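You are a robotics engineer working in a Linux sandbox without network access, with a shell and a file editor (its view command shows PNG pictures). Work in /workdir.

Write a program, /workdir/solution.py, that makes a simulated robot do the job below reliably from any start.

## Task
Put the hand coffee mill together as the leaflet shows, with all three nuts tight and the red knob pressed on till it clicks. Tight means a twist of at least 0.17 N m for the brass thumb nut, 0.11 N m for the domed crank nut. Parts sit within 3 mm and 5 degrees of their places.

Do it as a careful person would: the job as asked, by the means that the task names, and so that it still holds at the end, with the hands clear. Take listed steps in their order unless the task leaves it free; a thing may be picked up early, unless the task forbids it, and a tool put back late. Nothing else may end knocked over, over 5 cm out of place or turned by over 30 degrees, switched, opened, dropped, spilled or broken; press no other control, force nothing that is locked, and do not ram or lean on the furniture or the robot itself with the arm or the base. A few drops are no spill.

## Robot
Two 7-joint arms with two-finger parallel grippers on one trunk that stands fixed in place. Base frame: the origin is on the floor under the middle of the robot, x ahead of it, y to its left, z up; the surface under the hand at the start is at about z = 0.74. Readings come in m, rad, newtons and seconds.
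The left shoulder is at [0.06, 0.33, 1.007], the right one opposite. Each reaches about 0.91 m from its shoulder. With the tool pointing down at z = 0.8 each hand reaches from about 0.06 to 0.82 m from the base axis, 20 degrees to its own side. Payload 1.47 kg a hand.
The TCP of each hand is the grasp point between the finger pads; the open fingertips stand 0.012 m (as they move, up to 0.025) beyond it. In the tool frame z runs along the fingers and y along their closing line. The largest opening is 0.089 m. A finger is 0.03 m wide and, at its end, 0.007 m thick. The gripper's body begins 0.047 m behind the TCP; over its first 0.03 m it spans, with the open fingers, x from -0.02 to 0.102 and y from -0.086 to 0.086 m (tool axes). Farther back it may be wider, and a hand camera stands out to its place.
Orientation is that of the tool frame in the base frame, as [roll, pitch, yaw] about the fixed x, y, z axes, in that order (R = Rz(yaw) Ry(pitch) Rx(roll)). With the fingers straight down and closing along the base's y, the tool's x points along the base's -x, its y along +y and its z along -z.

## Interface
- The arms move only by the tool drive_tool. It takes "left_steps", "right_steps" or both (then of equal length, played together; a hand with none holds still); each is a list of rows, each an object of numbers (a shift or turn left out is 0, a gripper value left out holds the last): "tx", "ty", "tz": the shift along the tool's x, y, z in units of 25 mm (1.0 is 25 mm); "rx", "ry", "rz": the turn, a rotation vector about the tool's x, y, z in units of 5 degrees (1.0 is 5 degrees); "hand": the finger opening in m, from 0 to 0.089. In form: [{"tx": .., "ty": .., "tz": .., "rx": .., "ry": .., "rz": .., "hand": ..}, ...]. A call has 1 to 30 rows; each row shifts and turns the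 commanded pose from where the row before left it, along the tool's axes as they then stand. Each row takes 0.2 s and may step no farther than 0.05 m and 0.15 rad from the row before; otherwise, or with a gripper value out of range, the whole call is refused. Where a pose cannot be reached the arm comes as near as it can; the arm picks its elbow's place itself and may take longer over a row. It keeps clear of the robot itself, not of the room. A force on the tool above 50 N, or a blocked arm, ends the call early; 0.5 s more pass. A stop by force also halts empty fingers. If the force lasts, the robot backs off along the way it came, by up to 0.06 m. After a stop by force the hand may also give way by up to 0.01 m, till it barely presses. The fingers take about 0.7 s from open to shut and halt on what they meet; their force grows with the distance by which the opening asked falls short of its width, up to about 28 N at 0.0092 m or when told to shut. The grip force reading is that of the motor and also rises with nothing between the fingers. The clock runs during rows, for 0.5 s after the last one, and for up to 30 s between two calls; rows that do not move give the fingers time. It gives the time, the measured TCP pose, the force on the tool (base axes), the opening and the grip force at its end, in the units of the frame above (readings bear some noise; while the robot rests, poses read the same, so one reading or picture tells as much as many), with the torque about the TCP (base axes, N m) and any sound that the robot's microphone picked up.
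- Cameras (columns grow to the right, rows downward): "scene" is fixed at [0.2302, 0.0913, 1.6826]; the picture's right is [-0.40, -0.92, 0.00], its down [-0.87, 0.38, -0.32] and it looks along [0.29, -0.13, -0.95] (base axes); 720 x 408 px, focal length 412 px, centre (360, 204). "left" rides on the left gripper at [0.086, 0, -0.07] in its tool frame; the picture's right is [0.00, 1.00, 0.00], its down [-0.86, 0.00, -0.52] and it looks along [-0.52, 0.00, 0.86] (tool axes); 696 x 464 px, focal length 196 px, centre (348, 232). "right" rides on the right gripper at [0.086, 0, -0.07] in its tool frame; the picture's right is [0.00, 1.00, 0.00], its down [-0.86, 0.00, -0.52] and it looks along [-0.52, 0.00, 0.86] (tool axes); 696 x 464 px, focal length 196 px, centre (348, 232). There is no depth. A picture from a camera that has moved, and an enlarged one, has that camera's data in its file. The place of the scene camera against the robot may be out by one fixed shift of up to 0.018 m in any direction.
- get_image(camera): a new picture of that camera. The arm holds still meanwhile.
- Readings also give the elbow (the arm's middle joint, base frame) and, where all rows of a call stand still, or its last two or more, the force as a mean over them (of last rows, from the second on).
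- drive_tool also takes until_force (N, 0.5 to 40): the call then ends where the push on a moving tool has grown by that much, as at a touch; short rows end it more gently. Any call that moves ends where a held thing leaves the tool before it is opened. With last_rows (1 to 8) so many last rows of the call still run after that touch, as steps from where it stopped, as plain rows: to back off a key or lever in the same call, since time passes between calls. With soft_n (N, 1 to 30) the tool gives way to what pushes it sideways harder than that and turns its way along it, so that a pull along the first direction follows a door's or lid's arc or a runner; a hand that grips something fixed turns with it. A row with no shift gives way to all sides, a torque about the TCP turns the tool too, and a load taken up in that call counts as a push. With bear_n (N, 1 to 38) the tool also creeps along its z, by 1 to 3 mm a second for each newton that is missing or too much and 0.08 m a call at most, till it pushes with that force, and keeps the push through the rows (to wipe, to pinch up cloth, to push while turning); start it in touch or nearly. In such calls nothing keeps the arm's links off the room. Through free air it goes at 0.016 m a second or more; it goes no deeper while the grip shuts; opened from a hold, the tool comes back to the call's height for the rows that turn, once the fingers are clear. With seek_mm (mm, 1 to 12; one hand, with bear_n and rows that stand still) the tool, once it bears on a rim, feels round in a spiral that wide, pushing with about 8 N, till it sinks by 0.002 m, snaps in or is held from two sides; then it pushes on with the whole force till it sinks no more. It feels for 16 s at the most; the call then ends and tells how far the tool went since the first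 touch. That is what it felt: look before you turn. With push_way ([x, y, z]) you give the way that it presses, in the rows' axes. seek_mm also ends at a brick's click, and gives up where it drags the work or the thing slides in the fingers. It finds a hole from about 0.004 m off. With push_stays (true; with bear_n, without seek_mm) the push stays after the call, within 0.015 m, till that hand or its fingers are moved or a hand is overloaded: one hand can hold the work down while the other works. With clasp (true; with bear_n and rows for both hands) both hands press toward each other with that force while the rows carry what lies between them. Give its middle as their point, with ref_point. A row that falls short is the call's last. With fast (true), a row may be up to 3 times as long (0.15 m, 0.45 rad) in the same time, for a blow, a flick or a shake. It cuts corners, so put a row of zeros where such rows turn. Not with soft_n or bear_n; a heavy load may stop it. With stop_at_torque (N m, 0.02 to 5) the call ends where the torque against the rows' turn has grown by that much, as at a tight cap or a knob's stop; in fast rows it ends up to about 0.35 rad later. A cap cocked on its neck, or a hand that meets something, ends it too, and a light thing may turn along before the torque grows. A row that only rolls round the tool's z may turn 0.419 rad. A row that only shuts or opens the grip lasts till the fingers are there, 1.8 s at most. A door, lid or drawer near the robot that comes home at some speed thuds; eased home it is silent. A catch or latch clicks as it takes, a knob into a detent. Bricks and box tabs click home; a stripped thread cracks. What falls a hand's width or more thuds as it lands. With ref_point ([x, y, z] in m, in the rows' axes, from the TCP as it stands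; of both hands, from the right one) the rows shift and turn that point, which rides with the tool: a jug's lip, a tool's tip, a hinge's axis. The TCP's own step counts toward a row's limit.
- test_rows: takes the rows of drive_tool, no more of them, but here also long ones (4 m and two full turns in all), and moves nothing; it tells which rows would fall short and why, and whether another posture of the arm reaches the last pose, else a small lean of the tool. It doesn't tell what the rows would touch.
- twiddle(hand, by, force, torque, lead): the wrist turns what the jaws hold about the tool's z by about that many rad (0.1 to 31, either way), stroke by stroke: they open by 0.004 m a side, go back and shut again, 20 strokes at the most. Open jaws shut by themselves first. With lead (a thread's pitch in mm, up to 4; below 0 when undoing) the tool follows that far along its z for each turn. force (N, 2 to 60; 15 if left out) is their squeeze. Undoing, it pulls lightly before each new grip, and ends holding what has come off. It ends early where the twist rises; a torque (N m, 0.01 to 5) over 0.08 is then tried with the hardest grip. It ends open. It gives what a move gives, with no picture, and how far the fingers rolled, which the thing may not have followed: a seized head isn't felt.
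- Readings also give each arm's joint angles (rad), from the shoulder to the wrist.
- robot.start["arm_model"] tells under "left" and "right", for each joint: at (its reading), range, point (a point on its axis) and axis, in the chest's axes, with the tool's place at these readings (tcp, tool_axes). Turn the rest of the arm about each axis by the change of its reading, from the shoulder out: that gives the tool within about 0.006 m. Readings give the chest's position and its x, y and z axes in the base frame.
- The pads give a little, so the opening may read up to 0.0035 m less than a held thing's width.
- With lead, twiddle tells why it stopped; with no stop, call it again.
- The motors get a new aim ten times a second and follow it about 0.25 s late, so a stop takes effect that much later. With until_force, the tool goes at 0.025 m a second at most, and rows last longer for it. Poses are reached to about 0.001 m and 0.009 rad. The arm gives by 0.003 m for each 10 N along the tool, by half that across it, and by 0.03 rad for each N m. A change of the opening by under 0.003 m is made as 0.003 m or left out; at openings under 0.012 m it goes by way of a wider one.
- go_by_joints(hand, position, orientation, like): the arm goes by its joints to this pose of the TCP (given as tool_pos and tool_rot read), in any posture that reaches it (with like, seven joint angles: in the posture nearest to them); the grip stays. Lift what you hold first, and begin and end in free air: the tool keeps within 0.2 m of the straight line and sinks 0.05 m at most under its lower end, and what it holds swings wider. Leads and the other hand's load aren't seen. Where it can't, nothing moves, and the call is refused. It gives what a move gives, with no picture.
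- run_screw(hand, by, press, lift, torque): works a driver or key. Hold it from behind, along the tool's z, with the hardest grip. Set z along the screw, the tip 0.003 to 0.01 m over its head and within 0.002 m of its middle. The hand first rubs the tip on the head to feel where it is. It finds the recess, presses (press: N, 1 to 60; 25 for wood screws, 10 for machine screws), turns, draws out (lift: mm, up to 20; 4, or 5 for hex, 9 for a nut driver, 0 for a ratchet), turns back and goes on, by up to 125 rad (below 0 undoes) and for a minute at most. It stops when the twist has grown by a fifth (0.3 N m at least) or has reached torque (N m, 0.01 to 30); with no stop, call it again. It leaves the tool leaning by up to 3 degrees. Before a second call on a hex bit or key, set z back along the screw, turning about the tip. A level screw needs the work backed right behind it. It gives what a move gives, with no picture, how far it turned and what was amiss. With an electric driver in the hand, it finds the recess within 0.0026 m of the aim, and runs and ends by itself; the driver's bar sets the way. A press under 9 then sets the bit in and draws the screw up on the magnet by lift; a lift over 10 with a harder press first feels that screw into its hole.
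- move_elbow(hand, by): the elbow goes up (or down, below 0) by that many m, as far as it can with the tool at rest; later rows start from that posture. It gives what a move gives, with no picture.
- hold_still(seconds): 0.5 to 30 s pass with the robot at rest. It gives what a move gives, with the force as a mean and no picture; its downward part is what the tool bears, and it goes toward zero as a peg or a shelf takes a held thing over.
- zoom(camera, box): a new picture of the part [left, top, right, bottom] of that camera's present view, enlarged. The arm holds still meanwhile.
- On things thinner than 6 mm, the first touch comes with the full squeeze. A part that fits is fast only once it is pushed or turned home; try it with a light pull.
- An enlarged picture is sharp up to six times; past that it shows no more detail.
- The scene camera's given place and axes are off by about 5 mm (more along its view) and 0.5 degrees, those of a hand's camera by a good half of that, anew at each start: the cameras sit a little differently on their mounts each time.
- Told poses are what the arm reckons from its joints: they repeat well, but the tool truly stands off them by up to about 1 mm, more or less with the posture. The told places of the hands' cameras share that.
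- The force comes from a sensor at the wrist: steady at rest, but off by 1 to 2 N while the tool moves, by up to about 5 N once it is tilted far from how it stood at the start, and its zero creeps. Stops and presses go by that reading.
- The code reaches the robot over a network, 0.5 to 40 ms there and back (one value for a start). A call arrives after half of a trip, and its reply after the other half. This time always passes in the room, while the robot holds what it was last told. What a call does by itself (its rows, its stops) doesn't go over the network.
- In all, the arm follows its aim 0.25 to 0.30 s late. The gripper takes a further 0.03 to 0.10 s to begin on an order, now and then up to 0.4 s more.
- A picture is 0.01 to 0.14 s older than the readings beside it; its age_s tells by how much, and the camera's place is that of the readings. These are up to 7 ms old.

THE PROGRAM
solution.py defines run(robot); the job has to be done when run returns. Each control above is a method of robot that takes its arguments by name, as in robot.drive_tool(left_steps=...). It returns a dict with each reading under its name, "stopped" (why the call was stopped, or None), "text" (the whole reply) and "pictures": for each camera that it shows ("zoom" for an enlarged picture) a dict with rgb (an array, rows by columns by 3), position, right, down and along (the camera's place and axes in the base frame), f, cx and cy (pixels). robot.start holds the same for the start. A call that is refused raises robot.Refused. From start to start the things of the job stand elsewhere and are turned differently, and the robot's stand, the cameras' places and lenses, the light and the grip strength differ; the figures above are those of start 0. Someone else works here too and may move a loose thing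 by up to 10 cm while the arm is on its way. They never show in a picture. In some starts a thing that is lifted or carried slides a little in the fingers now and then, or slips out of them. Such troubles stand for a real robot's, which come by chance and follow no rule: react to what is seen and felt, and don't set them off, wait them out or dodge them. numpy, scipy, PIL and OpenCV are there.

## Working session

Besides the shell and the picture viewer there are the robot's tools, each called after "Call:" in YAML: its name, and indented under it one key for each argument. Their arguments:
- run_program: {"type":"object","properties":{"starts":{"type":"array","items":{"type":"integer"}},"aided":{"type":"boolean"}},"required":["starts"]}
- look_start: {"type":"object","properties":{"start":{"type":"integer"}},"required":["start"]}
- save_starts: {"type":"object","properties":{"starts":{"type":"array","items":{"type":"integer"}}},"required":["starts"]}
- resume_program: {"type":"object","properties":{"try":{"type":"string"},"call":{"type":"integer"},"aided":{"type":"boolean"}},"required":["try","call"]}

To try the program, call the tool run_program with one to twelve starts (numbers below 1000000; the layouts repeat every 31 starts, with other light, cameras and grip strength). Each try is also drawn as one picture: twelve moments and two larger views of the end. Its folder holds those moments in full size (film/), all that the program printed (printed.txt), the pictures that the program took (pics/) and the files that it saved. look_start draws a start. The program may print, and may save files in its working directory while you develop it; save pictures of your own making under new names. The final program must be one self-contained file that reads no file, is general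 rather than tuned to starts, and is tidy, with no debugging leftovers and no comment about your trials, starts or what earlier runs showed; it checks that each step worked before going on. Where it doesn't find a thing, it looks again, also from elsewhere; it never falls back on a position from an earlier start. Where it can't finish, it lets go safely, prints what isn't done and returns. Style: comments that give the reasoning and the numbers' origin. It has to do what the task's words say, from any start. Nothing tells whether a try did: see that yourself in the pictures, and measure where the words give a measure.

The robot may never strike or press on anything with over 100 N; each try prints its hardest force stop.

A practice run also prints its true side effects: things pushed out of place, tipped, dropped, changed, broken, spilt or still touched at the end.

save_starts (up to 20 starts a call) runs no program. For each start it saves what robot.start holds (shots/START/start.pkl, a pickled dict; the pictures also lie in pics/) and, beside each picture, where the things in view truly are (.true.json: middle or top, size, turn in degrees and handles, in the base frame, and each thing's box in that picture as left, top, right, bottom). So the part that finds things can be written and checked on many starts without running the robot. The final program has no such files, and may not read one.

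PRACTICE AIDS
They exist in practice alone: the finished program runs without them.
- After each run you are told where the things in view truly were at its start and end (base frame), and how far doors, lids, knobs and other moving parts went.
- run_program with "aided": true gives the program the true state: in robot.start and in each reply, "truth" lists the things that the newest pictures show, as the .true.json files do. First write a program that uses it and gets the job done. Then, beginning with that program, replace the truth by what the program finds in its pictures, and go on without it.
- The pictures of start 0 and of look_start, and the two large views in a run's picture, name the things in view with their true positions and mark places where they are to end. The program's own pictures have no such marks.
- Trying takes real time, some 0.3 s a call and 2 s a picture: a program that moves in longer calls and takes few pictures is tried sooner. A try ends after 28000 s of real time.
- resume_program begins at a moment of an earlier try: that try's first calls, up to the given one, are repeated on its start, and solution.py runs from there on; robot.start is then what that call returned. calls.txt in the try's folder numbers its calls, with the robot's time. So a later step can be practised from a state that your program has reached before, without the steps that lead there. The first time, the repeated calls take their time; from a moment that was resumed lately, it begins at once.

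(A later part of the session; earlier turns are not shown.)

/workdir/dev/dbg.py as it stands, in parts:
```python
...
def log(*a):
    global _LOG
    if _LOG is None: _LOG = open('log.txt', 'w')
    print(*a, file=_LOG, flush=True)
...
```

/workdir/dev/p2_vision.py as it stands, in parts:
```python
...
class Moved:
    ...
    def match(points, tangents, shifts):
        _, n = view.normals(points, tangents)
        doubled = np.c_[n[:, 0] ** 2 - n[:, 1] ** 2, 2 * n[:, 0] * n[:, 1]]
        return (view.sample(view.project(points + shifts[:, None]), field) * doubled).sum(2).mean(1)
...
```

```bash
cd /workdir; sed -n 1,150p runs/049_start104/log.txt | grep -v '^   #' | cut -c1-200 | sed -E 's/ +/ /g'; grep -n "drawer" runs/048_start104/log.txt | head -20 | cut -c1-200
```

```text
== find the mill and its parts call 0 clock 0 real 0 cpu 1
 T grounds drawer [661. 149. 759.] -53.0 [ 65. 111. 39.]
 T ring burr [450. 5. 752.] 15.0 [44. 44. 24.]
 T burr spindle [ 810. -279. 816.] -98.0 [ 28. 28. 128.]
 T bean hopper [ 688. -170. 765.] -45.0 [118. 118. 50.]
 T white bearing bush [ 570. -279. 751.] 112.0 [24. 24. 23.]
 T wooden hopper cover [788. 144. 745.] -96.0 [60. 60. 11.]
 T brass spacer collar [574. -5. 745.] -99.0 [32. 32. 10.]
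 T crank arm [ 482. -112. 753.] -71.0 [102. 25. 27.]
 T brass thumb nut [511. 80. 749.] -107.0 [25. 25. 19.]
 T brass thumb nut [521. 137. 749.] -88.0 [25. 25. 19.]
 T domed crank nut [477. 157. 751.] 62.0 [25. 25. 23.]
 T red crank knob [ 535. -223. 754.] 91.0 [28. 28. 38.]
 T coffee mill box [710. -35. 791.] -90.0 [150. 166. 103.]
camera right [ 86.9 -1.05 -70.67] [ 9.45 -8.78 6.73] sup 0.87
mill? [717.59 -35.27 740. ] 0.4 match 0.64 sup 0.51
parallax [718.33 -34.33 736.58] sup 0.83
parallax [718.42 -34.65 737.63] sup 0.87
parallax [718.39 -34.37 737.24] sup 0.86
parallax [718.95 -34.27 737.8 ] sup 0.72
camera [ 89.01 -1.37 -72.57] [ 8.42 -6.31 6.74] error 0.35
camera left [ 88.08 2.13 -74.12] [-3.45 4.52 0.11] sup 0.79
parallax [717.53 -34.88 735.81] sup 0.74
parallax [718.78 -34.38 736.69] sup 0.79
parallax [718.19 -34.9 736.25] sup 0.82
parallax [718.14 -35.45 737.04] sup 0.85
camera [ 89.99 2.75 -76.91] [ 1.35 -0.05 0.1 ] error 0.34
found drawer [637.2 130.21 740. ] [0.7 0.62 0.21] 0.6959753378540611
found ring burr [451.16 5.06 740. ] [0.64 0.27 0.19] 0.6375966417105737
found hopper [ 689.58 -169.48 740. ] [0.75 0.24 0. ] 0.7512364937687276
found thumb nut [523.21 138.36 740. ] [0.86 0.85 0.52] 0.8568373209718848
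found thumb nut [512.95 81.24 740. ] [0.86 0.85 0.52] 0.8452804896116114
found bush [ 570.68 -279.8 740. ] [0.8 0.3 0.23] 0.799464230516248
found cover [790.48 144.94 740. ] [0.72 0.33 0.27] 0.7213354867739374
found collar [576.44 -3.99 740. ] [0.75 0. 0. ] 0.7488357371916335
found crank [470.68 -75.1 740. ] [0.59 0.35 0.29] 0.5937564175513358
found domed nut [478.1 157.7 740. ] [0.62 0.6 0.56] 0.5565529607244264
found knob [ 536.81 -204.19 753.28] [0.56 0. 0. ] 0.5580355629692866
found spindle's rest [ 809.62 -278.02 740. ] [0.31 0.25 0.25] 0.3140163023319561
== lead the drawer into its slot call 39 clock 65.7 real 139 cpu 34
plan drawer 5.7 ('right', 65, 30, 37)
 T grounds drawer [602. 123. 759.] -52.0 [ 65. 111. 39.]
look drawer [663.56 171.84 740. ] [26.36 41.62 -0. ] -178.9 sup 0.45 colour 0.29 [0.06 0.06 0.16 0.11 0.13 0.45]
TROUBLE lead the drawer into its slot the drawer has moved 
mill? [720.54 -34.33 740. ] 0.1 match 0.65 sup 0.78
== lead the drawer into its slot call 48 clock 86.2 real 161 cpu 36
plan collar 3.7 ('right', 31.6, 30, -15)
look collar [575.57 -4.65 740. ] [-0.87 -0.66 -0. ] 0.0 sup 0.64 colour 0.63 [0.64 0.64 0.65]
look collar [575.3 -4.83 740. ] [-0.26 -0.18 -0. ] -0.0 sup 0.67 colour 0.61 [0.67 0.69]
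 T brass spacer collar [575. -5. 805.] -98.0 [32. 32. 10.]
gauge collar [ 0.43 0.02 -0.62] [ 0. 0. -0.] sup [0.66 0.64 0.67 0.53] 
 T brass spacer collar [373. 56. 855.] 97.0 [32. 32. 10.]
 T brass spacer collar [383. 68. 805.] 97.0 [32. 32. 10.]
 T brass spacer collar [383. 67. 756.] 97.0 [32. 32. 10.]
 T brass spacer collar [384. 68. 745.] 97.0 [32. 32. 10.]
plan drawer 6.3 ('left', 65, 18, -142)
look drawer [643.65 155.9 740. ] [-19.91 -15.93 0. ] 0.1 sup 0.82 colour 0.83 [0.48 0.64 0.82 0.27 0.33 0.61]
TROUBLE lead the drawer into its slot the drawer has moved 
mill? [720.09 -34.21 740. ] 0.2 match 0.70 sup 0.83
== lead the drawer into its slot call 72 clock 130.0 real 234 cpu 43
plan drawer 5.6 ('left', 65, 30, -142)
look drawer [575.2 102. 740. ] [-68.45 -53.9 -0. ] -179.9 sup 0.89 colour 0.92 [0.79 0.71 0.79 0.55 0.62 0.89]
TROUBLE lead the drawer into its slot the drawer has moved 
mill? [720.13 -34.12 740. ] 0.2 match 0.73 sup 0.82
== lead the drawer into its slot call 80 clock 146.4 real 257 cpu 45
plan drawer 6.9 ('right', 65, 30, 38)
look drawer [577.27 103.99 740. ] [2.07 1.99 0. ] -0.2 sup 0.83 colour 0.91 [0.83 0.83 0.83 0.53 0.59 0.69]
look drawer [577.23 104.11 740. ] [-0.04 0.12 0. ] -0.0 sup 0.88 colour 0.90 [0.88 0.88]
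 T grounds drawer [602. 123. 819.] -52.0 [ 65. 111. 39.]
gauge drawer [-0.2 0.03 -0.27] [-0. -1.02 -1.36] sup [0.89 0.89 0.87 0.85] 
 T grounds drawer [577. -43. 913.] -90.0 [ 65. 111. 39.]
 T grounds drawer [591. -35. 862.] -90.0 [ 65. 111. 39.]
gauge drawer [ 0.08 0.03 -0.05] [-0. 0.92 -0.07] sup [0.81 0.81 0.72 0.77] 
mill [719.93 -35.34 740. ] [-0.2 -1.22 0. ] -0.2 sup 0.86
 T grounds drawer [590. -35. 843.] -90.0 [ 65. 111. 39.]
 T grounds drawer [591. -35. 780.] -90.0 [ 65. 111. 39.]
 T grounds drawer [591. -35. 772.] -90.0 [ 65. 111. 39.]
plate -0.2084845393744672 [0.2 0. 1.1]
 T grounds drawer [593. -35. 773.] -90.0 [ 65. 111. 39.]
 T grounds drawer [648. -36. 772.] -90.0 [ 65. 111. 39.]
insert drawer 0 [0. 0. 0.] 0 short 16.3 [0. 1.3 0.9] lag [ 0. -0.15 -0.5 ] off [ 0. -0.29 -1.19]
== push the drawer home call 102 clock 185.3 real 324 cpu 50
3:   T grounds drawer [661. 149. 759.] -53.0 [ 65. 111.  39.]
49:found drawer [636.04 130.49 740.  ] [0.73 0.61 0.21] 0.7292868560591546
75:== lead the drawer into its slot call 55 clock 110.9 real 237 cpu 59
76:plan drawer 5.5 ('right', 30, 37)
81:look drawer [635.74 130.71 740.  ] [-0.3   0.22  0.  ] -0.4 sup 0.83 colour 0.93 [0.83 0.83 0.83 0.43 0.58 0.71]
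84:look drawer [635.57 130.87 740.  ] [-0.17  0.16  0.  ] 0.0 sup 0.86 colour 0.91 [0.86 0.86]
87:   T grounds drawer [661. 149. 820.] -53.0 [ 65. 111.  39.]
88:gauge drawer [-0.38 -0.03 -0.31] [-0.   -3.09  4.05] sup [0.88 0.88 0.85 0.87] 
90:   T grounds drawer [577. -45. 913.] -89.0 [ 65. 111.  39.]
92:   T grounds drawer [590. -36. 863.] -89.0 [ 65. 111.  39.]
93:gauge drawer [ 0.03  0.04 -0.05] [-0.    0.23 -0.01] sup [0.84 0.84 0.74 0.8 ] 
96:   T grounds drawer [590. -36. 843.] -90.0 [ 65. 111.  39.]
98:   T grounds drawer [591. -36. 781.] -90.0 [ 65. 111.  39.]
100:   T grounds drawer [591. -36. 772.] -90.0 [ 65. 111.  39.]
104:   T grounds drawer [650. -36. 772.] -90.0 [ 65. 111.  39.]
106:   T grounds drawer [668. -36. 772.] -90.0 [ 65. 111.  39.]
107:insert drawer 0 [0. 0. 0.] short -4.5 [-0.9  2.1  0.6] lag [-0.    0.06  0.12] off [ 0.01 -0.88 -0.51]
111:== push the drawer home call 79 clock 158.8 real 306 cpu 65
115:   T grounds drawer [687. -35. 771.] -90.0 [ 65. 111.  39.]
119:drawer [-70.92   0.8   33.53]
```

```bash
cd /workdir; grep TIGHT runs/049_start104/log.txt | cut -c1-120; cat /tmp/n1.py; python3 /tmp/n1.py 048 | cut -c1-220 | head -60
```

```text
TIGHT thumb nut 0 hand 0.2 torque 0.163 nut -89.0 box -90.0
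TIGHT thumb nut 1 hand -0.8 torque 0.225 nut -90.0 box -90.0
TIGHT thumb nut 2 hand -2.0 torque 0.186 nut -90.0 box -90.0
TIGHT thumb nut 3 hand -3.1 torque 0.275 nut -90.0 box -90.0
TIGHT thumb nut 4 hand -4.7 torque 0.228 nut -90.0 box -90.0
TIGHT thumb nut 5 hand -5.8 torque 0.226 nut -91.0 box -90.0
TIGHT thumb nut 6 hand -7.1 torque 0.192 nut -91.0 box -90.0
TIGHT thumb nut 7 hand -8.3 torque 0.285 nut -91.0 box -90.0
TIGHT thumb nut 8 hand -9.6 torque 0.170 nut -91.0 box -90.0
TIGHT thumb nut 9 hand -10.7 torque 0.174 nut -91.0 box -90.0
TIGHT thumb nut 10 hand -12.0 torque 0.188 nut -92.0 box -90.0
TIGHT thumb nut 11 hand -13.2 torque 0.173 nut -92.0 box -90.0
TIGHT thumb nut 12 hand -14.4 torque 0.074 nut -92.0 box -90.0
TIGHT thumb nut 13 hand -15.8 torque 0.044 nut -92.0 box -90.0
TIGHT thumb nut 0 hand 0.2 torque 0.043 nut -149.0 box -91.0
TIGHT thumb nut 1 hand -1.0 torque 0.074 nut -149.0 box -91.0
TIGHT thumb nut 2 hand -2.2 torque 0.167 nut -149.0 box -91.0
TIGHT thumb nut 3 hand -3.6 torque 0.188 nut -149.0 box -91.0
TIGHT thumb nut 4 hand -4.4 torque 0.110 nut -149.0 box -91.0
TIGHT thumb nut 5 hand -5.8 torque 0.187 nut -150.0 box -91.0
TIGHT thumb nut 6 hand -7.2 torque 0.074 nut -150.0 box -91.0
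TIGHT thumb nut 7 hand -8.0 torque 0.085 nut -150.0 box -91.0
TIGHT thumb nut 8 hand -9.6 torque 0.131 nut -150.0 box -91.0
TIGHT thumb nut 9 hand -10.7 torque 0.093 nut -150.0 box -91.0
TIGHT thumb nut 10 hand -11.7 torque 0.043 nut -150.0 box -91.0
TIGHT thumb nut 11 hand -13.0 torque 0.081 nut -150.0 box -91.0
TIGHT thumb nut 12 hand -14.2 torque 0.057 nut -150.0 box -91.0
TIGHT thumb nut 13 hand -15.5 torque 0.057 nut -150.0 box -91.0
TIGHT domed nut 0 hand 0.1 torque 0.002 nut 28.0 box -91.0
TIGHT domed nut 1 hand -1.2 torque 0.051 nut 27.0 box -91.0
TIGHT domed nut 2 hand -2.1 torque 0.071 nut 26.0 box -91.0
TIGHT domed nut 3 hand -3.3 torque 0.097 nut 25.0 box -91.0
TIGHT domed nut 4 hand -4.6 torque 0.112 nut 24.0 box -91.0
TIGHT domed nut 5 hand -6.0 torque 0.105 nut 23.0 box -91.0
TIGHT domed nut 6 hand -6.8 torque 0.106 nut 22.0 box -91.0
TIGHT domed nut 7 hand -8.1 torque 0.145 nut 21.0 box -91.0
TIGHT domed nut 8 hand -9.5 torque 0.113 nut 21.0 box -91.0
TIGHT domed nut 9 hand -10.7 torque 0.128 nut 21.0 box -91.0
TIGHT domed nut 10 hand -11.8 torque 0.119 nut 21.0 box -91.0
TIGHT domed nut 11 hand -13.1 torque 0.120 nut 21.0 box -91.0
TIGHT domed nut 12 hand -14.3 torque 0.070 nut 21.0 box -91.0
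TIGHT domed nut 13 hand -15.2 torque 0.048 nut 22.0 box -91.0
import re,sys,glob
for f in sorted(sum([glob.glob(f'/workdir/runs/{r}_*/log.txt') for r in sys.argv[1:]],[])):
    out=None
    for l in open(f):
        if l.startswith('stroke'):
            if out: print(out[:420])
            out=f[14:26]+' '+' '.join(l.split()[1:5])+': '
        m=re.search(r"stop_at_torque.*F\[(.*?)\] M\[(.*?)\] w(\S+)(.*)",l)
        if m and out:
            F=[float(x) for x in m[1].split(',')]; M=float(m[2].split(',')[2]); s=re.search(r'row (\d+)',m[4])
            out+=(f'S{s[1]}' if s else f'{M*100:.0f}/{(F[0]**2+F[1]**2)**.5:.0f}')+' '
    if out: print(out[:420])
048_start102 left 30.0 [ 24.: 2/6 3/6 3/3 4/5 3/4 S12 S7 S7 
048_start102 right 30.0 [96. 48.]: 2/1 -1/1 1/5 -3/3 2/8 0/1 5/4 S10 S3 S3 
048_start102 left 30.0 [-16. -96.]: 3/1 4/0 3/1 4/0 3/2 3/3 4/1 5/1 5/1 5/0 S4 S5 S5 
048_start104 left 30.0 [ 24.: -17/2 -16/5 -15/3 -19/2 -14/4 S8 S3 S3 
048_start104 right 30.0 [80. 48.]: 3/1 9/3 7/1 3/2 0/1 3/1 S6 S8 S10 
048_start104 left 30.0 [-16. -80.]: -14/2 -13/2 -12/2 -12/1 -12/2 -9/2 -13/2 -13/1 -2/2 S7 S4 S4 
048_start108 left 20.0 [ 24.: -2/5 1/4 -2/5 -1/3 0/5 S4 S6 S6 
048_start108 right 30.0 [88. 48.]: -5/1 -3/3 0/0 -2/3 -2/3 -3/1 S4 S6 S7 
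048_start108 left 20.0 [ 0.: -6/3 -3/3 -2/4 -3/5 -2/5 -2/5 -2/3 S6 S4 S4 
048_start93/ left 30.0 [ 24.: 3/4 4/3 4/3 4/6 4/4 3/3 S4 S5 S6 
048_start93/ right 30.0 [96. 48.]: 3/5 2/3 2/1 4/4 3/4 3/1 S9 S3 S3 
048_start93/ left 30.0 [-16. -96.]: 6/2 4/1 3/2 3/2 4/3 6/3 5/2 6/2 9/2 S8 S4 S4 
048_start94/ left 30.0 [ 16.: -5/4 -2/4 4/5 -4/3 1/5 S7 S3 S3 
048_start94/ right 40.0 [80. 48.]: -9/5 -5/4 -11/7 -8/4 -11/3 -6/7 S7 S9 S10 
048_start95/ left 30.0 [ 24.: -5/5 -3/4 -3/6 -3/4 -5/3 S4 S5 S5 
048_start95/ right 30.0 [96. 48.]: -7/4 -11/1 -6/1 -8/3 -6/3 -6/4 S9 S3 S3 
048_start95/ left 30.0 [-16. -96.]: -4/2 -5/1 -2/0 -4/1 -4/1 -4/1 -6/1 -8/1 -9/1 S5 S4 S4 
048_start96/ left 20.0 [ 24.: 2/3 0/5 4/3 2/3 3/3 S5 S7 S6 
048_start96/ right 30.0 [88. 48.]: -7/2 -7/2 -10/1 -6/3 -9/2 -6/5 S8 S10 S10 
048_start96/ left 20.0 [ 0.: 3/3 5/1 5/4 5/3 3/3 4/4 4/5 S6 S6 S6 
048_start97/ left 30.0 [ 16.: 3/3 1/4 2/4 -2/3 4/4 S10 S5 S6 
048_start97/ right 40.0 [80. 40.]: 1/3 1/3 0/4 1/1 -1/2 -1/1 S7 S6 S8 
048_start97/ left 30.0 [-16. -88.]: 2/2 3/1 4/2 3/1 3/2 0/2 4/2 2/2 2/2 S8 S4 S4 
```

```bash
cd /workdir; ls runs | tail -30; ls runs/049_start104
```

```text
043_start68
043_start70
043_start72
044_start66
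045_start62
046_start100
046_start102
046_start104
046_start108
046_start93
046_start94
046_start97
046_start98
047_start94
048_start102
048_start104
048_start108
048_start93
048_start94
048_start95
048_start96
048_start97
049_start104
049_start124
049_start125
049_start126
049_start127
049_start128
049_start130
049_start132
calls.txt
film
film.png
log.txt
ov
pics
printed.txt
solution.py
state_0.pkl
state_102.pkl
state_109.pkl
state_135.pkl
state_156.pkl
state_178.pkl
state_274.pkl
state_375.pkl
state_39.pkl
state_397.pkl
state_416.pkl
state_435.pkl
state_457.pkl
state_48.pkl
state_587.pkl
state_625.pkl
state_72.pkl
state_80.pkl
```

```bash
cd /workdir; grep -n -B8 -A32 "TIGHT thumb nut 0" runs/049_start104/log.txt | grep -v "TIGHT" | cut -c1-170 | sed -E 's/ +/ /g'; grep -n -B22 -A30 "TIGHT domed nut 0" runs/049_start104/log.txt | grep -v "TIGHT" | cut -c1-200 | sed -E 's/ +/ /g'
```

```text
353- #253 t449.5 l drive 4 p[663.7 13.7 906.6] F[-0.3, -1.3, 0.6] M[0.14, -0.01, 0.05] w34.0
354-stroke left 30.0 [ 16. -104.] 9.2
355- #254 t454.1 l go_by 0 p[664.6 13.4 891.6] F[-0.3, -1.3, 0.9] M[0.13, 0.0, 0.06] w34.0
356- #255 t454.9 l drive 1 p[665. 13.6 891.7] F[-0.3, -1.2, 1.0] M[0.12, 0.01, 0.04] w34.0
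357- #256 t456.9 l drive 7 {'until_force': 5} p[665.2 12.9 866.4] F[-0.2, -1.4, 0.6] M[0.14, 0.0, 0.06] w34.0
358- #257 t458.0 l drive 3 p[665.1 12.9 866.4] F[-0.3, -1.4, 0.8] M[0.14, 0.0, 0.05] w34.0
359- #258 t458.9 l drive 1 p[664.6 13.7 866.8] F[-1.3, 0.1, 1.2] M[0.07, 0.04, 0.09] w24.0
360- #259 t460.3 l drive 4 p[664.6 13.7 866.8] F[-2.4, 1.2, 1.7] M[0.08, 0.07, 0.23] w24.0
362- #260 t461.6 l drive 4 p[664.6 13.8 866.8] F[0.8, -2.1, 0.9] M[0.16, -0.1, 0.27] w24.0
364- #261 t463.0 l drive 4 p[664.7 14. 866.8] F[-0.5, -0.8, 1.1] M[-0.07, -0.01, 0.24] w24.0
366- #262 t464.4 l drive 4 p[664.7 14.1 866.7] F[-1.1, -0.6, 1.5] M[0.0, 0.02, 0.33] w24.3
368- #263 t465.7 l drive 4 p[664.7 14.1 866.7] F[-0.4, -1.1, 1.0] M[0.0, 0.02, 0.28] w24.3
370- #264 t467.1 l drive 4 p[665.3 14.2 866.4] F[-0.6, -0.7, 1.3] M[-0.04, 0.03, 0.28] w24.3
372- #265 t468.4 l drive 4 p[665.1 14.2 866.4] F[0.8, 0.3, 0.9] M[0.25, -0.02, 0.25] w24.3
374- #266 t469.8 l drive 4 p[665.1 14.2 866.4] F[-0.8, -0.5, 1.1] M[0.14, 0.04, 0.34] w24.8
376- #267 t471.1 l drive 4 p[665.3 14.3 866.3] F[0.2, -1.3, 0.8] M[-0.05, 0.04, 0.22] w24.8
378- #268 t472.5 l drive 4 p[665.1 14.4 866.3] F[1.7, -0.1, 0.9] M[0.23, 0.01, 0.23] w24.8
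380- #269 t473.8 l drive 4 p[664.9 14.4 866.3] F[0.3, -0.9, 0.8] M[0.24, 0.01, 0.24] w24.8
382- #270 t475.2 l drive 4 p[665. 14.6 866.3] F[1.1, -1.9, 0.9] M[0.25, 0.03, 0.22] w24.8
384- #271 t476.5 l drive 4 p[665.2 14.6 866.3] F[1.3, -2.1, 0.8] M[0.08, -0.01, 0.12] w24.8
386- #272 t477.9 l drive 4 p[665.3 14.7 866.3] F[1.5, -2.2, 0.9] M[0.06, 0.0, 0.09] w24.8
388- #273 t478.8 l drive 1 p[665.2 14.8 866.3] F[0.2, -1.3, 0.9] M[0.16, 0.08, 0.06] w34.0
389- #274 t480.2 l drive 4 p[664.2 14.5 906.2] F[0.2, -1.3, 0.5] M[0.16, 0.04, 0.07] w34.0
390-== tighten the second thumb nut call 274 clock 480.2 real 930 cpu 83
391-plan thumb nut 4.4 ('right', 24.2, 30, 90)
392- #275 t484.1 l go_by 0 p[ 310.1 400.1 1070.1] F[0.1, -1.1, 0.6] M[0.15, 0.03, 0.02] w34.0
393- #276 t486.6 r go_by 0 p[513.5 75.6 834.6] F[0.4, -0.4, -0.1] M[0.07, 0.05, 0.03] w34.3
--
483- #354 t624.0 r drive 4 p[763.8 -89.7 907.4] F[0.6, 0.2, 0.1] M[-0.04, 0.08, 0.04] w34.3
484-stroke right 30.0 [80. 48.] 3.3
485- #355 t627.3 r go_by 0 p[764.3 -90.6 891.6] F[0.4, 0.0, 0.2] M[-0.02, 0.04, 0.02] w34.3
486- #356 t628.1 r drive 1 p[764.2 -90.4 891.6] F[0.4, -0.2, 0.2] M[0.01, 0.05, 0.03] w34.3
487- #357 t630.0 r drive 7 {'until_force': 5} p[763.8 -90.3 866.6] F[0.8, -0.3, 0.6] M[-0.01, 0.11, 0.06] w34.3
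488- #358 t631.2 r drive 3 p[763.9 -90.4 866.7] F[0.4, -0.6, 0.5] M[0.04, 0.05, 0.03] w34.3
489- #359 t632.1 r drive 1 p[763.9 -90.4 866.7] F[0.6, -0.2, 0.8] M[-0.04, 0.08, 0.04] w24.8
490- #360 t633.5 r drive 4 p[763.9 -90.4 866.7] F[1.0, -0.3, 0.8] M[0.0, 0.16, 0.07] w24.8
492- #361 t634.8 r drive 4 p[763.8 -90.2 866.7] F[1.3, 0.2, 0.1] M[0.02, -0.1, 0.1] w24.8
494- #362 t636.2 r drive 4 p[763.7 -90.1 866.7] F[-0.1, -0.6, 1.3] M[0.04, 0.05, 0.2] w24.8
496- #363 t637.5 r drive 4 p[763.6 -89.9 866.6] F[0.0, -0.4, 1.1] M[0.01, 0.07, 0.22] w24.8
498- #364 t638.9 r drive 4 p[763.6 -89.9 866.6] F[2.4, -0.1, 0.3] M[0.09, 0.03, 0.13] w24.8
500- #365 t640.2 r drive 4 p[763.4 -89.4 866.6] F[0.1, 0.1, 1.6] M[-0.01, 0.11, 0.22] w24.8
502- #366 t641.6 r drive 4 p[763.4 -89.4 866.5] F[1.4, 0.3, 0.2] M[0.06, 0.09, 0.1] w24.8
504- #367 t642.9 r drive 4 p[763.3 -89.4 866.5] F[1.9, 0.6, 0.3] M[-0.06, -0.03, 0.11] w24.8
506- #368 t644.3 r drive 4 p[763.3 -89.2 866.5] F[0.9, 0.3, 1.1] M[0.01, 0.14, 0.16] w24.8
508- #369 t645.6 r drive 4 p[763.2 -89.2 866.5] F[4.0, 1.8, 0.2] M[0.06, 0.03, 0.11] w24.8
510- #370 t647.0 r drive 4 p[763. -89.4 866.5] F[4.0, 1.7, 0.2] M[0.07, -0.03, 0.06] w24.8
512- #371 t648.3 r drive 4 p[762.9 -89.6 866.5] F[0.7, -0.5, 0.1] M[0.07, 0.09, 0.11] w24.8
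514- #372 t649.7 r drive 4 p[763.1 -89.7 866.5] F[2.0, 0.1, 0.2] M[0.04, 0.15, 0.08] w24.8
516- #373 t651.0 r drive 4 p[763.1 -89.7 866.5] F[2.1, 0.4, 0.1] M[0.0, 0.13, 0.08] w24.3
518- #374 t652.0 r drive 1 p[763.1 -89.7 866.4] F[0.6, -0.3, 0.1] M[0.03, 0.08, 0.04] w33.5
519- #375 t653.4 r drive 4 p[762.8 -89.3 907.2] F[0.2, 0.0, 0.0] M[0.01, 0.03, 0.01] w33.5
520-== put the bush on call 375 clock 653.4 real 1262 cpu 96
521-plan bush 11.8 ('left', 24, 30, -52)
522- #376 t659.9 r go_by 0 p[ 309.1 -400.2 1070.4] F[0.1, -0.4, 0.7] M[0.09, 0.05, 0.02] w33.5
523- #377 t662.0 l go_by 0 p[ 595.6 163.9 1083.1] F[0.7, -1.2, 0.8] M[0.17, 0.11, 0.03] w34.0
772- T crank arm [717. -75. 912.] -92.0 [102. 25. 27.]
773- T domed crank nut [718. -36. 922.] 22.0 [25. 25. 23.]
774- #552 t997.6 l drive 1 p[715.9 -31.8 945.8] F[1.6, -0.1, 0.5] M[0.05, 0.19, -0.11] w30.0
775- #553 t999.7 l drive 7 p[713.1 -34.3 944.9] F[0.4, -0.3, 0.5] M[0.04, 0.06, -0.02] w30.0
776-nut [ 1.64 -1.57 172.42] sup 0.78
777- #555 t1001.9 l drive 10 {'stop_at_torque': 0.18} p[714.5 -33.3 945.5] F[0.5, -0.9, 0.6] M[0.03, 0.13, -0.05] w24.8 stopped in row 5 (left hand): the torque grew by the amount asked; the command
778- #556 t1002.9 l drive 1 p[714.7 -33. 945.5] F[1.1, -0.1, 0.7] M[0.05, 0.15, -0.06] w29.7
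779- #557 t1004.4 l drive 4 p[714.8 -34.8 945.5] F[0.1, -0.7, 0.6] M[0.1, 0.04, 0.02] w29.7
780-nut [ 1.67 -1.26 172.05] sup 0.75
781- #559 t1008.2 l drive 10 {'stop_at_torque': 0.18} p[716.5 -32.8 945.8] F[0.6, -0.9, 1.6] M[-0.09, 0.34, -0.14] w24.8 stopped in row 9 (left hand): the torque grew by the amount asked; the comman
782- #560 t1009.2 l drive 1 p[716.8 -32.6 945.9] F[1.9, -0.1, 0.4] M[0.05, 0.23, -0.12] w30.0
783- #561 t1011.1 l drive 7 p[715.2 -34.5 946. ] F[0.6, -0.6, 0.7] M[0.09, 0.09, 0.01] w30.0
784-nut [ 1.95 -1.15 172.51] sup 0.84
785- #563 t1012.2 l drive 1 p[715.1 -34.8 945.9] F[0.3, -0.6, 0.7] M[0.09, 0.06, 0.01] w34.0
786- #564 t1013.6 l drive 4 p[714.4 -34.9 985.5] F[0.3, -0.7, 0.2] M[0.11, 0.03, 0.02] w34.0
787-stroke left 30.0 [-16. -80.] 5.8
788- #565 t1018.8 l go_by 0 p[714.5 -35.7 970.6] F[0.7, -0.6, 0.7] M[0.1, 0.12, -0.01] w34.0
789- #566 t1019.5 l drive 1 p[714.8 -35.3 970.4] F[0.6, -0.6, 0.8] M[0.1, 0.1, 0.0] w34.0
790- #567 t1021.5 l drive 7 {'until_force': 5} p[714.6 -35.1 944.9] F[0.6, -0.6, 0.8] M[0.09, 0.1, 0.0] w34.0
791- #568 t1022.6 l drive 3 p[715. -35.3 945.5] F[0.7, -0.6, 0.8] M[0.09, 0.12, 0.0] w34.0
792- #569 t1023.6 l drive 1 p[715. -35.4 945.5] F[0.5, -0.8, 0.7] M[0.08, 0.07, 0.01] w24.8
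793- #570 t1025.0 l drive 4 p[715. -35.3 945.5] F[0.6, -0.9, 0.8] M[0.08, 0.09, 0.0] w24.8
795- #571 t1026.3 l drive 4 p[715. -35.2 945.5] F[0.9, -0.9, 0.6] M[0.1, 0.1, 0.05] w24.8
797- #572 t1027.7 l drive 4 p[715.2 -35.1 945.5] F[1.0, -0.9, 0.7] M[0.1, 0.08, 0.07] w24.8
799- #573 t1029.0 l drive 4 p[714.7 -34.5 945.4] F[1.7, -0.5, 0.8] M[0.21, -0.01, 0.1] w24.8
800- T crank arm [715. -74. 912.] -93.0 [102. 25. 27.]
802- #574 t1030.4 l drive 4 p[714.7 -34.8 945.4] F[1.9, 0.4, 0.7] M[0.18, 0.02, 0.12] w24.8
804- #575 t1031.7 l drive 4 p[715.2 -34.8 945.7] F[1.8, 0.0, 0.7] M[0.08, 0.08, 0.11] w24.8
806- #576 t1033.1 l drive 4 p[714.7 -34.5 945.7] F[2.0, -0.5, 0.8] M[0.09, 0.12, 0.11] w24.8
808- #577 t1034.5 l drive 4 p[715.1 -34.6 945.7] F[1.7, -0.1, 0.9] M[0.17, 0.07, 0.15] w24.8
810- #578 t1035.8 l drive 4 p[714.7 -34.4 945.8] F[1.9, 0.2, 0.9] M[0.11, 0.08, 0.12] w24.8
812- #579 t1037.2 l drive 4 p[715.1 -34.3 945.6] F[1.5, -0.6, 0.6] M[0.08, 0.1, 0.13] w24.8
813- T burr spindle [718. -36. 860.] -109.0 [ 28. 28. 128.]
815- #580 t1038.5 l drive 4 p[715.1 -34.3 945.6] F[1.2, -0.6, 0.6] M[0.11, 0.12, 0.12] w24.8
817- #581 t1039.9 l drive 4 p[715.2 -34.2 945.6] F[1.3, -1.0, 0.6] M[0.11, 0.15, 0.12] w24.8
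819- #582 t1041.2 l drive 4 p[715.4 -34.1 945.6] F[1.3, -1.0, 0.6] M[0.09, 0.14, 0.07] w24.8
821- #583 t1042.6 l drive 4 p[715.4 -34.1 945.6] F[1.2, -0.5, 0.7] M[0.09, 0.14, 0.05] w24.8
823- #584 t1043.5 l drive 1 p[715.4 -34.1 945.5] F[0.8, -0.6, 0.6] M[0.1, 0.11, -0.03] w34.0
824- #585 t1045.0 l drive 4 p[714.3 -34.1 985.8] F[0.8, -0.3, 0.5] M[0.07, 0.12, -0.05] w34.0
```

```bash
cd /workdir; grep -l "crack" runs/04*/log.txt; for k in 124 125 126 127; do echo "--- $k"; grep -E '^(CASE|LIES|DONE|FAILED|TROUBLE|drag|hand over|inspect)' runs/049_start$k/log.txt | sed -E 's/ +/ /g' | cut -c1-110 | awk '/^inspect/{n++; if(n>4) next} !/^inspect/{n=0} {print}' | head -48; done
```

```text
--- 124
CASE drawer roll from [-177. 64. 110.]
inspect drawer [600.33 1.36 922. ] tilt 91 sup 0.39 colour 1.00
inspect drawer [625.1 -0.92 843.32] tilt 86 sup 0.43 colour 0.99
LIES drawer [-44. 34. 103.] tilt 86
TROUBLE the drawer has moved 
TROUBLE the drawer is not where it was 
inspect drawer [628.28 -15.24 849.71] tilt 97 sup 0.43 colour 0.98
drag drawer [ 0. 50. 0.] [632.61 -17.74 907.39]
inspect drawer [640.32 53.78 818.39] tilt 91 sup 0.33 colour 0.12
inspect drawer [657.09 8.65 859.31] tilt 177 sup 0.40 colour 0.96
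TROUBLE the drawer has moved 
TROUBLE the drawer has moved 
FAILED drawer roll
CASE ring burr flip from [-320. -46. 12.]
LIES ring burr [-320. -47. 12.] tilt 0
TROUBLE the fingers cannot get at the ring burr 
TROUBLE the fingers cannot get at the ring burr 
TROUBLE the fingers cannot get at the ring burr 
TROUBLE the ring burr is not where it was 
FAILED ring burr flip
--- 125
CASE crank flip from [-305. -32. 13.]
LIES crank [-305. -32. 13.] tilt 0
DONE crank flip calls 21
CASE drawer flip from [-380. 163. 19.]
LIES drawer [-381. 163. 19.] tilt 0
DONE drawer flip calls 19
CASE hopper roll from [-162. -71. 80.]
inspect hopper [579.02 -99.18 771.28] tilt 4 sup 0.81 colour 0.99
LIES hopper [-141. -114. 31.] tilt 4
DONE hopper roll calls 30
CASE bush tip from [-125. -126. 140.]
inspect bush [556.98 -96.91 753.06] tilt 81 sup 0.28 colour 0.99
inspect bush [ 585.17 -108.22 754.47] tilt 17 sup 0.09 colour 0.86
inspect bush [750.43 156.1 751.52] tilt 180 sup 0.33 colour 0.00
inspect bush [557.58 -95.33 754.45] tilt 72 sup 0.38 colour 0.97
TROUBLE the bush is not to be seen 
CASE drawer roll from [-167. -26. 109.]
inspect drawer [597.22 -82.48 764.81] tilt 9 sup 0.81 colour 0.87
LIES drawer [-122. -98. 25.] tilt 9
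DONE drawer roll calls 27
CASE drawer near from [-101. -53. 140.]
inspect drawer [680.66 -8.71 924.48] tilt 90 sup 0.36 colour 0.84
inspect drawer [690.57 -5.1 838.45] tilt 179 sup 0.40 colour 0.84
inspect drawer [691.88 -3.96 898.99] tilt 178 sup 0.42 colour 0.82
LIES drawer [-27. -19. 159.] tilt 178
TROUBLE the drawer is not where it was 
inspect drawer [706.37 -6.14 901.18] tilt 178 sup 0.35 colour 0.98
inspect drawer [676.07 -8.57 855.89] tilt 89 sup 0.34 colour 0.99
inspect drawer [704.71 -10.1 923.76] tilt 89 sup 0.28 colour 0.95
inspect drawer [705.64 36.86 893.39] tilt 175 sup 0.32 colour 0.93
drag drawer [-50. 0. 0.] [695.47 -13.49 981.21]
inspect drawer [663.48 -18.24 932.23] tilt 95 sup 0.45 colour 0.98
inspect drawer [682.91 -19.29 935.37] tilt 95 sup 0.48 colour 0.99
inspect drawer [683.26 -19.82 935.72] tilt 94 sup 0.46 colour 0.99
inspect drawer [683.84 -19.58 935.88] tilt 94 sup 0.46 colour 0.99
TROUBLE the fingers cannot get at the drawer 
inspect drawer [685.59 -19.46 936.16] tilt 94 sup 0.46 colour 0.99
inspect drawer [685.99 -19.46 935.81] tilt 94 sup 0.44 colour 0.98
inspect drawer [686.21 -19.7 937.52] tilt 94 sup 0.44 colour 0.98
inspect drawer [686.84 -19.8 936.68] tilt 94 sup 0.47 colour 0.98
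TROUBLE the fingers cannot get at the drawer 
inspect drawer [687.97 -19.89 935.74] tilt 94 sup 0.48 colour 0.98
inspect drawer [688.03 -19.77 937.46] tilt 94 sup 0.46 colour 0.99
inspect drawer [688.41 -19.68 936.57] tilt 94 sup 0.49 colour 0.97
inspect drawer [688.21 -19.77 935.18] tilt 94 sup 0.47 colour 0.99
TROUBLE the fingers cannot get at the drawer 
FAILED drawer near
--- 126
CASE crank near from [-77. 71. 111.]
inspect crank [586.43 25.94 856.65] tilt 92 sup 0.29 colour 0.79
inspect crank [661.12 24.36 819.02] tilt 91 sup 0.43 colour 0.88
LIES crank [-8. 60. 79.] tilt 91
drag crank [-35.36 35.36 0. ] [665.44 21.87 927.69]
inspect crank [665.58 36.28 766.25] tilt 89 sup 0.38 colour 0.93
inspect crank [642.97 38.96 749.11] tilt 122 sup 0.38 colour 0.93
inspect crank [638.18 146.94 760.84] tilt 14 sup 0.37 colour 0.86
inspect crank [ 657.59 -111.75 751.76] tilt 90 sup 0.44 colour 0.70
drag crank [-46.19 -19.13 0. ] [ 657.59 -121.76 859.09]
inspect crank [ 671.97 -112.6 751.76] tilt 90 sup 0.49 colour 0.74
drag crank [-46.19 -19.13 0. ] [ 671.97 -115.2 860.75]
inspect crank [ 659.88 -111.37 751.76] tilt 90 sup 0.47 colour 0.73
drag crank [-46.19 -19.13 0. ] [ 659.88 -121.38 859.09]
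inspect crank [ 659.85 -113.01 769.9 ] tilt 94 sup 0.48 colour 0.78
drag crank [-35.36 -35.36 0. ] [ 664.18 -110.51 878.57]
inspect crank [660.83 -95.68 815. ] tilt 88 sup 0.45 colour 0.76
drag crank [-46.19 -19.13 0. ] [665.16 -93.19 923.68]
inspect crank [ 622.87 -114.75 779.97] tilt 101 sup 0.37 colour 0.97
inspect crank [ 656.86 -113.55 808.39] tilt 98 sup 0.44 colour 0.82
inspect crank [ 657.06 -113.65 808.31] tilt 98 sup 0.41 colour 0.75
TROUBLE the fingers cannot get at the crank 
inspect crank [ 674.33 -103.72 775.51] tilt 0 sup 0.46 colour 0.76
TROUBLE no hand has room at [ 679. -104. 801.] 
TROUBLE no hand has room at [ 679. -104. 801.] 
TROUBLE no hand has room at [ 679. -104. 801.] 
FAILED crank near
--- 127
CASE hopper roll from [-36. -85. 140.]
inspect hopper [635.84 -7.43 765. ] tilt 0 sup 0.33 colour 0.00
inspect hopper [636.83 11.76 849.66] tilt 0 sup 0.80 colour 0.83
LIES hopper [-32. -55. 110.] tilt 0
DONE hopper roll calls 41
CASE hopper flip from [-382. -26. 25.]
LIES hopper [-383. -24. 25.] tilt 0
DONE hopper flip calls 19
CASE crank flip from [-214. -215. 13.]
LIES crank [-214. -216. 13.] tilt 0
DONE crank flip calls 20
CASE spindle tip from [-35. 143. 110.]
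inspect spindle [610.37 231.16 751.48] tilt 95 sup 0.53 colour 0.98
LIES spindle [-60. 167. 11.] tilt 95
hand over left 3.486813990626065 [ 0.17 -0.62 -0.77] [ 0.97 0.25 -0.02] [ 0.37 -0.1 0.15 2.25 0.88 0.65 0.16] 
DONE spindle tip calls 62
CASE ring burr flip from [-125. -154. 12.]
LIES ring burr [-124. -156. 12.] tilt 0
TROUBLE the ring burr slipped out of the fingers 
inspect ring burr [ 287.92 -184.96 752. ] tilt 0 sup 0.65 colour 0.84
DONE ring burr flip calls 47
CASE bush tip from [-41. 137. 80.]
inspect bush [695.54 318.64 751.79] tilt 179 sup 0.81 colour 0.88
LIES bush [ 26. 252. 12.] tilt 179
inspect bush [409.77 -46.35 751.52] tilt 180 sup 0.82 colour 0.87
hand over right 3.4280905479080386 [ 0.7 0.69 -0.18] [-0.39 -0.69 -0.61] [ 0.6 0.11 0.04 2.84 -0.16 -1.21 0.81
DONE bush tip calls 82
CASE crank roll from [-117. -55. 80.]
inspect crank [679.37 -11.82 751.76] tilt 90 sup 0.45 colour 0.55
LIES crank [ 11. -79. 12.] tilt 90
inspect crank [695.24 -4.99 753.5 ] tilt 0 sup 0.45 colour 0.75
TROUBLE no hand has room at [700. -5. 779.] 
TROUBLE no hand has room at [700. -5. 779.] 
TROUBLE no hand has room at [700. -5. 779.] 
TROUBLE no hand has room at [700. -5. 779.] 
FAILED crank roll
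```

```bash
cd /workdir; cat > /tmp/i1.py <<'E'
import re,glob,numpy as np,collections
N={'grounds drawer':'drawer','ring burr':'ring burr','burr spindle':'spindle','bean hopper':'hopper','white bearing bush':'bush','wooden hopper cover':'cover','brass spacer collar':'collar','crank arm':'crank','brass thumb nut':'thumb nut','domed crank nut':'domed nut','red crank knob':'knob'}
res=collections.defaultdict(list)
for f in sorted(glob.glob('runs/04[4-9]_*/log.txt')):
    T={}
    for l in open(f):
        m=re.match(r'\s+T (.*?) \[(.*?)\]',l)
        if m and m[1] in N:
            c=np.array(m[2].split(),float); T[N[m[1]]]=(T.get(N[m[1]],[])[-1:] if 'thumb' in m[1] else [])+[c]
        m=re.match(r'inspect (.*?) \[(.*?)\] tilt (\d+) sup (\S+) colour (\S+)',l)
        if m and float(m[4])>0.36 and float(m[5])>0.3 and m[1] in T:
            p=np.array(m[2].split(),float); d=min(np.linalg.norm(p-c) for c in T[m[1]])
            res[m[1],d<10].append((float(m[4]),int(m[3]),int(p[2])))
for k in sorted(res): 
    v=sorted(set(res[k])); print(k,len(v),' '.join('%.2f'%a[0] for a in v)[:330])
E
python3 /tmp/i1.py; for k in 128 130 132; do echo "--- $k"; grep -E '^(CASE|LIES|DONE|FAILED|TROUBLE|drag|hand over|inspect)' runs/049_start$k/log.txt | sed -E 's/ +/ /g' | cut -c1-100 | awk '/^inspect/{n++; if(n>3) next} !/^inspect/{n=0} {print}' | head -44; done
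```

```text
('bush', np.True_) 3 0.38 0.81 0.82
('collar', np.True_) 1 0.60
('cover', np.True_) 1 0.85
('crank', np.False_) 47 0.37 0.37 0.37 0.37 0.37 0.38 0.38 0.38 0.38 0.38 0.38 0.39 0.39 0.39 0.39 0.40 0.40 0.41 0.41 0.41 0.42 0.42 0.43 0.43 0.44 0.44 0.44 0.44 0.45 0.45 0.45 0.45 0.46 0.47 0.48 0.49 0.49 0.49 0.51 0.51 0.52 0.54 0.56 0.56 0.58 0.63 0.64
('crank', np.True_) 10 0.37 0.55 0.56 0.58 0.61 0.64 0.65 0.65 0.70 0.71
('domed nut', np.True_) 10 0.51 0.52 0.53 0.53 0.54 0.62 0.68 0.68 0.72 0.75
('drawer', np.False_) 28 0.38 0.39 0.40 0.40 0.42 0.43 0.43 0.43 0.43 0.44 0.44 0.44 0.45 0.45 0.45 0.46 0.46 0.46 0.46 0.47 0.47 0.47 0.48 0.48 0.49 0.50 0.51 0.79
('drawer', np.True_) 3 0.74 0.79 0.81
('hopper', np.True_) 4 0.69 0.80 0.81 0.82
('knob', np.True_) 3 0.48 0.53 0.72
('ring burr', np.True_) 1 0.65
('spindle', np.True_) 2 0.53 0.67
('thumb nut', np.False_) 1 0.77
('thumb nut', np.True_) 3 0.53 0.55 0.59
--- 128
CASE drawer near from [-35. 106. 110.]
inspect drawer [690.04 110.08 894.69] tilt 92 sup 0.33 colour 0.98
inspect drawer [724.3 107.6 922.37] tilt 87 sup 0.32 colour 1.00
inspect drawer [676.03 153.77 773. ] tilt 90 sup 0.33 colour 0.95
LIES drawer [ 45. -1. 150.] tilt 90
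TROUBLE the drawer has moved 
TROUBLE the drawer has moved 
TROUBLE the drawer is not where it was 
inspect drawer [770.45 58.05 870.1 ] tilt 94 sup 0.51 colour 0.99
TROUBLE the drawer has moved 
FAILED drawer near
TROUBLE throwing the crank is not between the fingers
CASE crank near from [-264. 128. 14.]
inspect crank [488.36 240.23 753.5 ] tilt 0 sup 0.71 colour 0.97
LIES crank [-231. 175. 14.] tilt 0
DONE crank near calls 35
CASE crank roll from [-87. -69. 141.]
inspect crank [616.41 -69.46 751.76] tilt 90 sup 0.58 colour 0.97
LIES crank [-104. -134. 12.] tilt 90
inspect crank [624.99 -75.5 751.76] tilt 90 sup 0.65 colour 0.97
inspect crank [634.86 -77.03 750.82] tilt 91 sup 0.61 colour 0.96
inspect crank [711.1 -14.58 751.76] tilt 90 sup 0.36 colour 0.82
TROUBLE no hand has room at [800. 74. 861.] 
TROUBLE no hand has room at [800. 74. 861.] 
TROUBLE no hand has room at [800. 74. 861.] 
TROUBLE no hand has room at [800. 74. 861.] 
FAILED crank roll
--- 130
CASE thumb nut near from [-101. -4. 50.]
inspect thumb nut [541.03 -37.89 751.83] tilt 88 sup 0.59 colour 0.92
LIES thumb nut [-129. 48. 12.] tilt 88
inspect thumb nut [334.83 77.4 751.76] tilt 88 sup 0.53 colour 0.89
inspect thumb nut [363.97 3.89 749.5 ] tilt 0 sup 0.55 colour 0.94
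DONE thumb nut near calls 79
CASE collar tip from [-157. 5. 80.]
inspect collar [477.25 -77.8 745. ] tilt 0 sup 0.60 colour 0.99
LIES collar [-193. 6. 5.] tilt 0
DONE collar tip calls 28
CASE crank near from [-36. 89. 111.]
inspect crank [692.15 12.96 757.91] tilt 0 sup 0.52 colour 0.98
LIES crank [22. 96. 18.] tilt 0
drag crank [-50. 0. 0.] [692.15 15.56 783.9 ]
inspect crank [666.87 10.17 757.92] tilt 0 sup 0.56 colour 0.99
drag crank [-50. 0. 0.] [705.77 19.22 782.25]
inspect crank [643.4 6.26 753.5 ] tilt 0 sup 0.58 colour 0.98
drag crank [-50. 0. 0.] [603.62 8.98 796.49]
inspect crank [634.79 3.55 758.1 ] tilt 0 sup 0.54 colour 0.99
drag crank [-50. 0. 0.] [591.12 2.46 801.09]
inspect crank [635.23 3.46 758.18] tilt 0 sup 0.56 colour 0.99
drag crank [-50. 0. 0.] [591.56 2.45 801.17]
inspect crank [572.67 3.76 753.5 ] tilt 0 sup 0.64 colour 0.99
DONE crank near calls 121
TROUBLE throwing the drawer is not where it was
CASE drawer roll from [-50. 136. 19.]
inspect drawer [648.57 -2.59 968.66] tilt 89 sup 0.38 colour 0.99
inspect drawer [585.74 61.36 759. ] tilt 0 sup 0.79 colour 0.93
LIES drawer [-85. 147. 19.] tilt 0
DONE drawer roll calls 36
--- 132
CASE crank roll from [-125. -109. 110.]
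inspect crank [ 581.68 -181.84 751.14] tilt 91 sup 0.49 colour 1.00
LIES crank [ -87. -144. 11.] tilt 91
inspect crank [ 607.13 -190.21 751.76] tilt 90 sup 0.62 colour 0.00
inspect crank [ 606.97 -191.06 755.18] tilt 93 sup 0.70 colour 0.97
drag crank [-46.19 19.13 0. ] [ 611.29 -188.56 863.86]
inspect crank [ 606.81 -190.75 753.03] tilt 90 sup 0.65 colour 0.98
drag crank [-46.19 19.13 0. ] [ 611.14 -188.26 861.7 ]
inspect crank [ 602.39 -165.56 751.76] tilt 90 sup 0.42 colour 0.99
inspect crank [ 602.03 -166.36 755.09] tilt 91 sup 0.49 colour 0.98
drag crank [-46.19 19.13 0. ] [ 607.02 -166.36 863.77]
inspect crank [ 606.7 -190.82 751.41] tilt 94 sup 0.73 colour 0.00
inspect crank [ 550.14 -154.28 751.76] tilt 90 sup 0.25 colour 0.47
inspect crank [ 607.21 -190.87 751.76] tilt 90 sup 0.59 colour 0.00
drag crank [19.13 46.19 0. ] [743.14 -27.79 860.43]
inspect crank [679.39 43.15 751.76] tilt 90 sup 0.33 colour 0.99
inspect crank [757.75 18.51 751.76] tilt 90 sup 0.26 colour 0.89
inspect crank [ 606.82 -190.79 753.4 ] tilt 93 sup 0.70 colour 0.00
drag crank [ 0. 50. 0.] [671.65 21.51 927.38]
inspect crank [666.92 41.8 816.21] tilt 92 sup 0.38 colour 0.93
inspect crank [679.62 91.55 753.57] tilt 177 sup 0.33 colour 0.71
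inspect crank [ 607.03 -190.7 751.76] tilt 90 sup 0.59 colour 0.00
TROUBLE the fingers cannot get at the crank 
inspect crank [668.04 43.15 785.14] tilt 93 sup 0.39 colour 0.76
inspect crank [659.23 43.6 819.67] tilt 90 sup 0.38 colour 0.90
inspect crank [672.8 26.81 824.3 ] tilt 89 sup 0.37 colour 0.89
drag crank [-46.19 19.13 0. ] [663.05 21.24 926.45]
inspect crank [616.76 43.61 787.21] tilt 90 sup 0.34 colour 0.82
inspect crank [686.12 43.57 751.76] tilt 90 sup 0.39 colour 0.98
inspect crank [671.99 43.34 751.76] tilt 90 sup 0.36 colour 0.99
drag crank [-35.36 35.36 0. ] [666.11 21.83 927.92]
inspect crank [662.72 43.82 751.76] tilt 90 sup 0.38 colour 0.97
inspect crank [664.24 41.12 815.74] tilt 91 sup 0.41 colour 0.90
inspect crank [669.41 42.85 783.32] tilt 93 sup 0.39 colour 0.82
drag crank [19.13 46.19 0. ] [744.01 -29.12 869.23]
inspect crank [664.57 43.73 751.76] tilt 90 sup 0.34 colour 0.99
inspect crank [771.67 11.92 753.5 ] tilt 0 sup 0.20 colour 0.83
inspect crank [ 872.07 -233.04 751.11] tilt 90 sup 0.31 colour 0.93
drag crank [ 0. 50. 0.] [678.35 21.86 926.74]
inspect crank [666.28 25.13 819.83] tilt 91 sup 0.39 colour 0.97
inspect crank [679.89 92.27 753.85] tilt 179 sup 0.33 colour 0.73
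inspect crank [ 884.07 -229.75 750.38] tilt 117 sup 0.36 colour 0.93
TROUBLE the crank is not to be seen 
```

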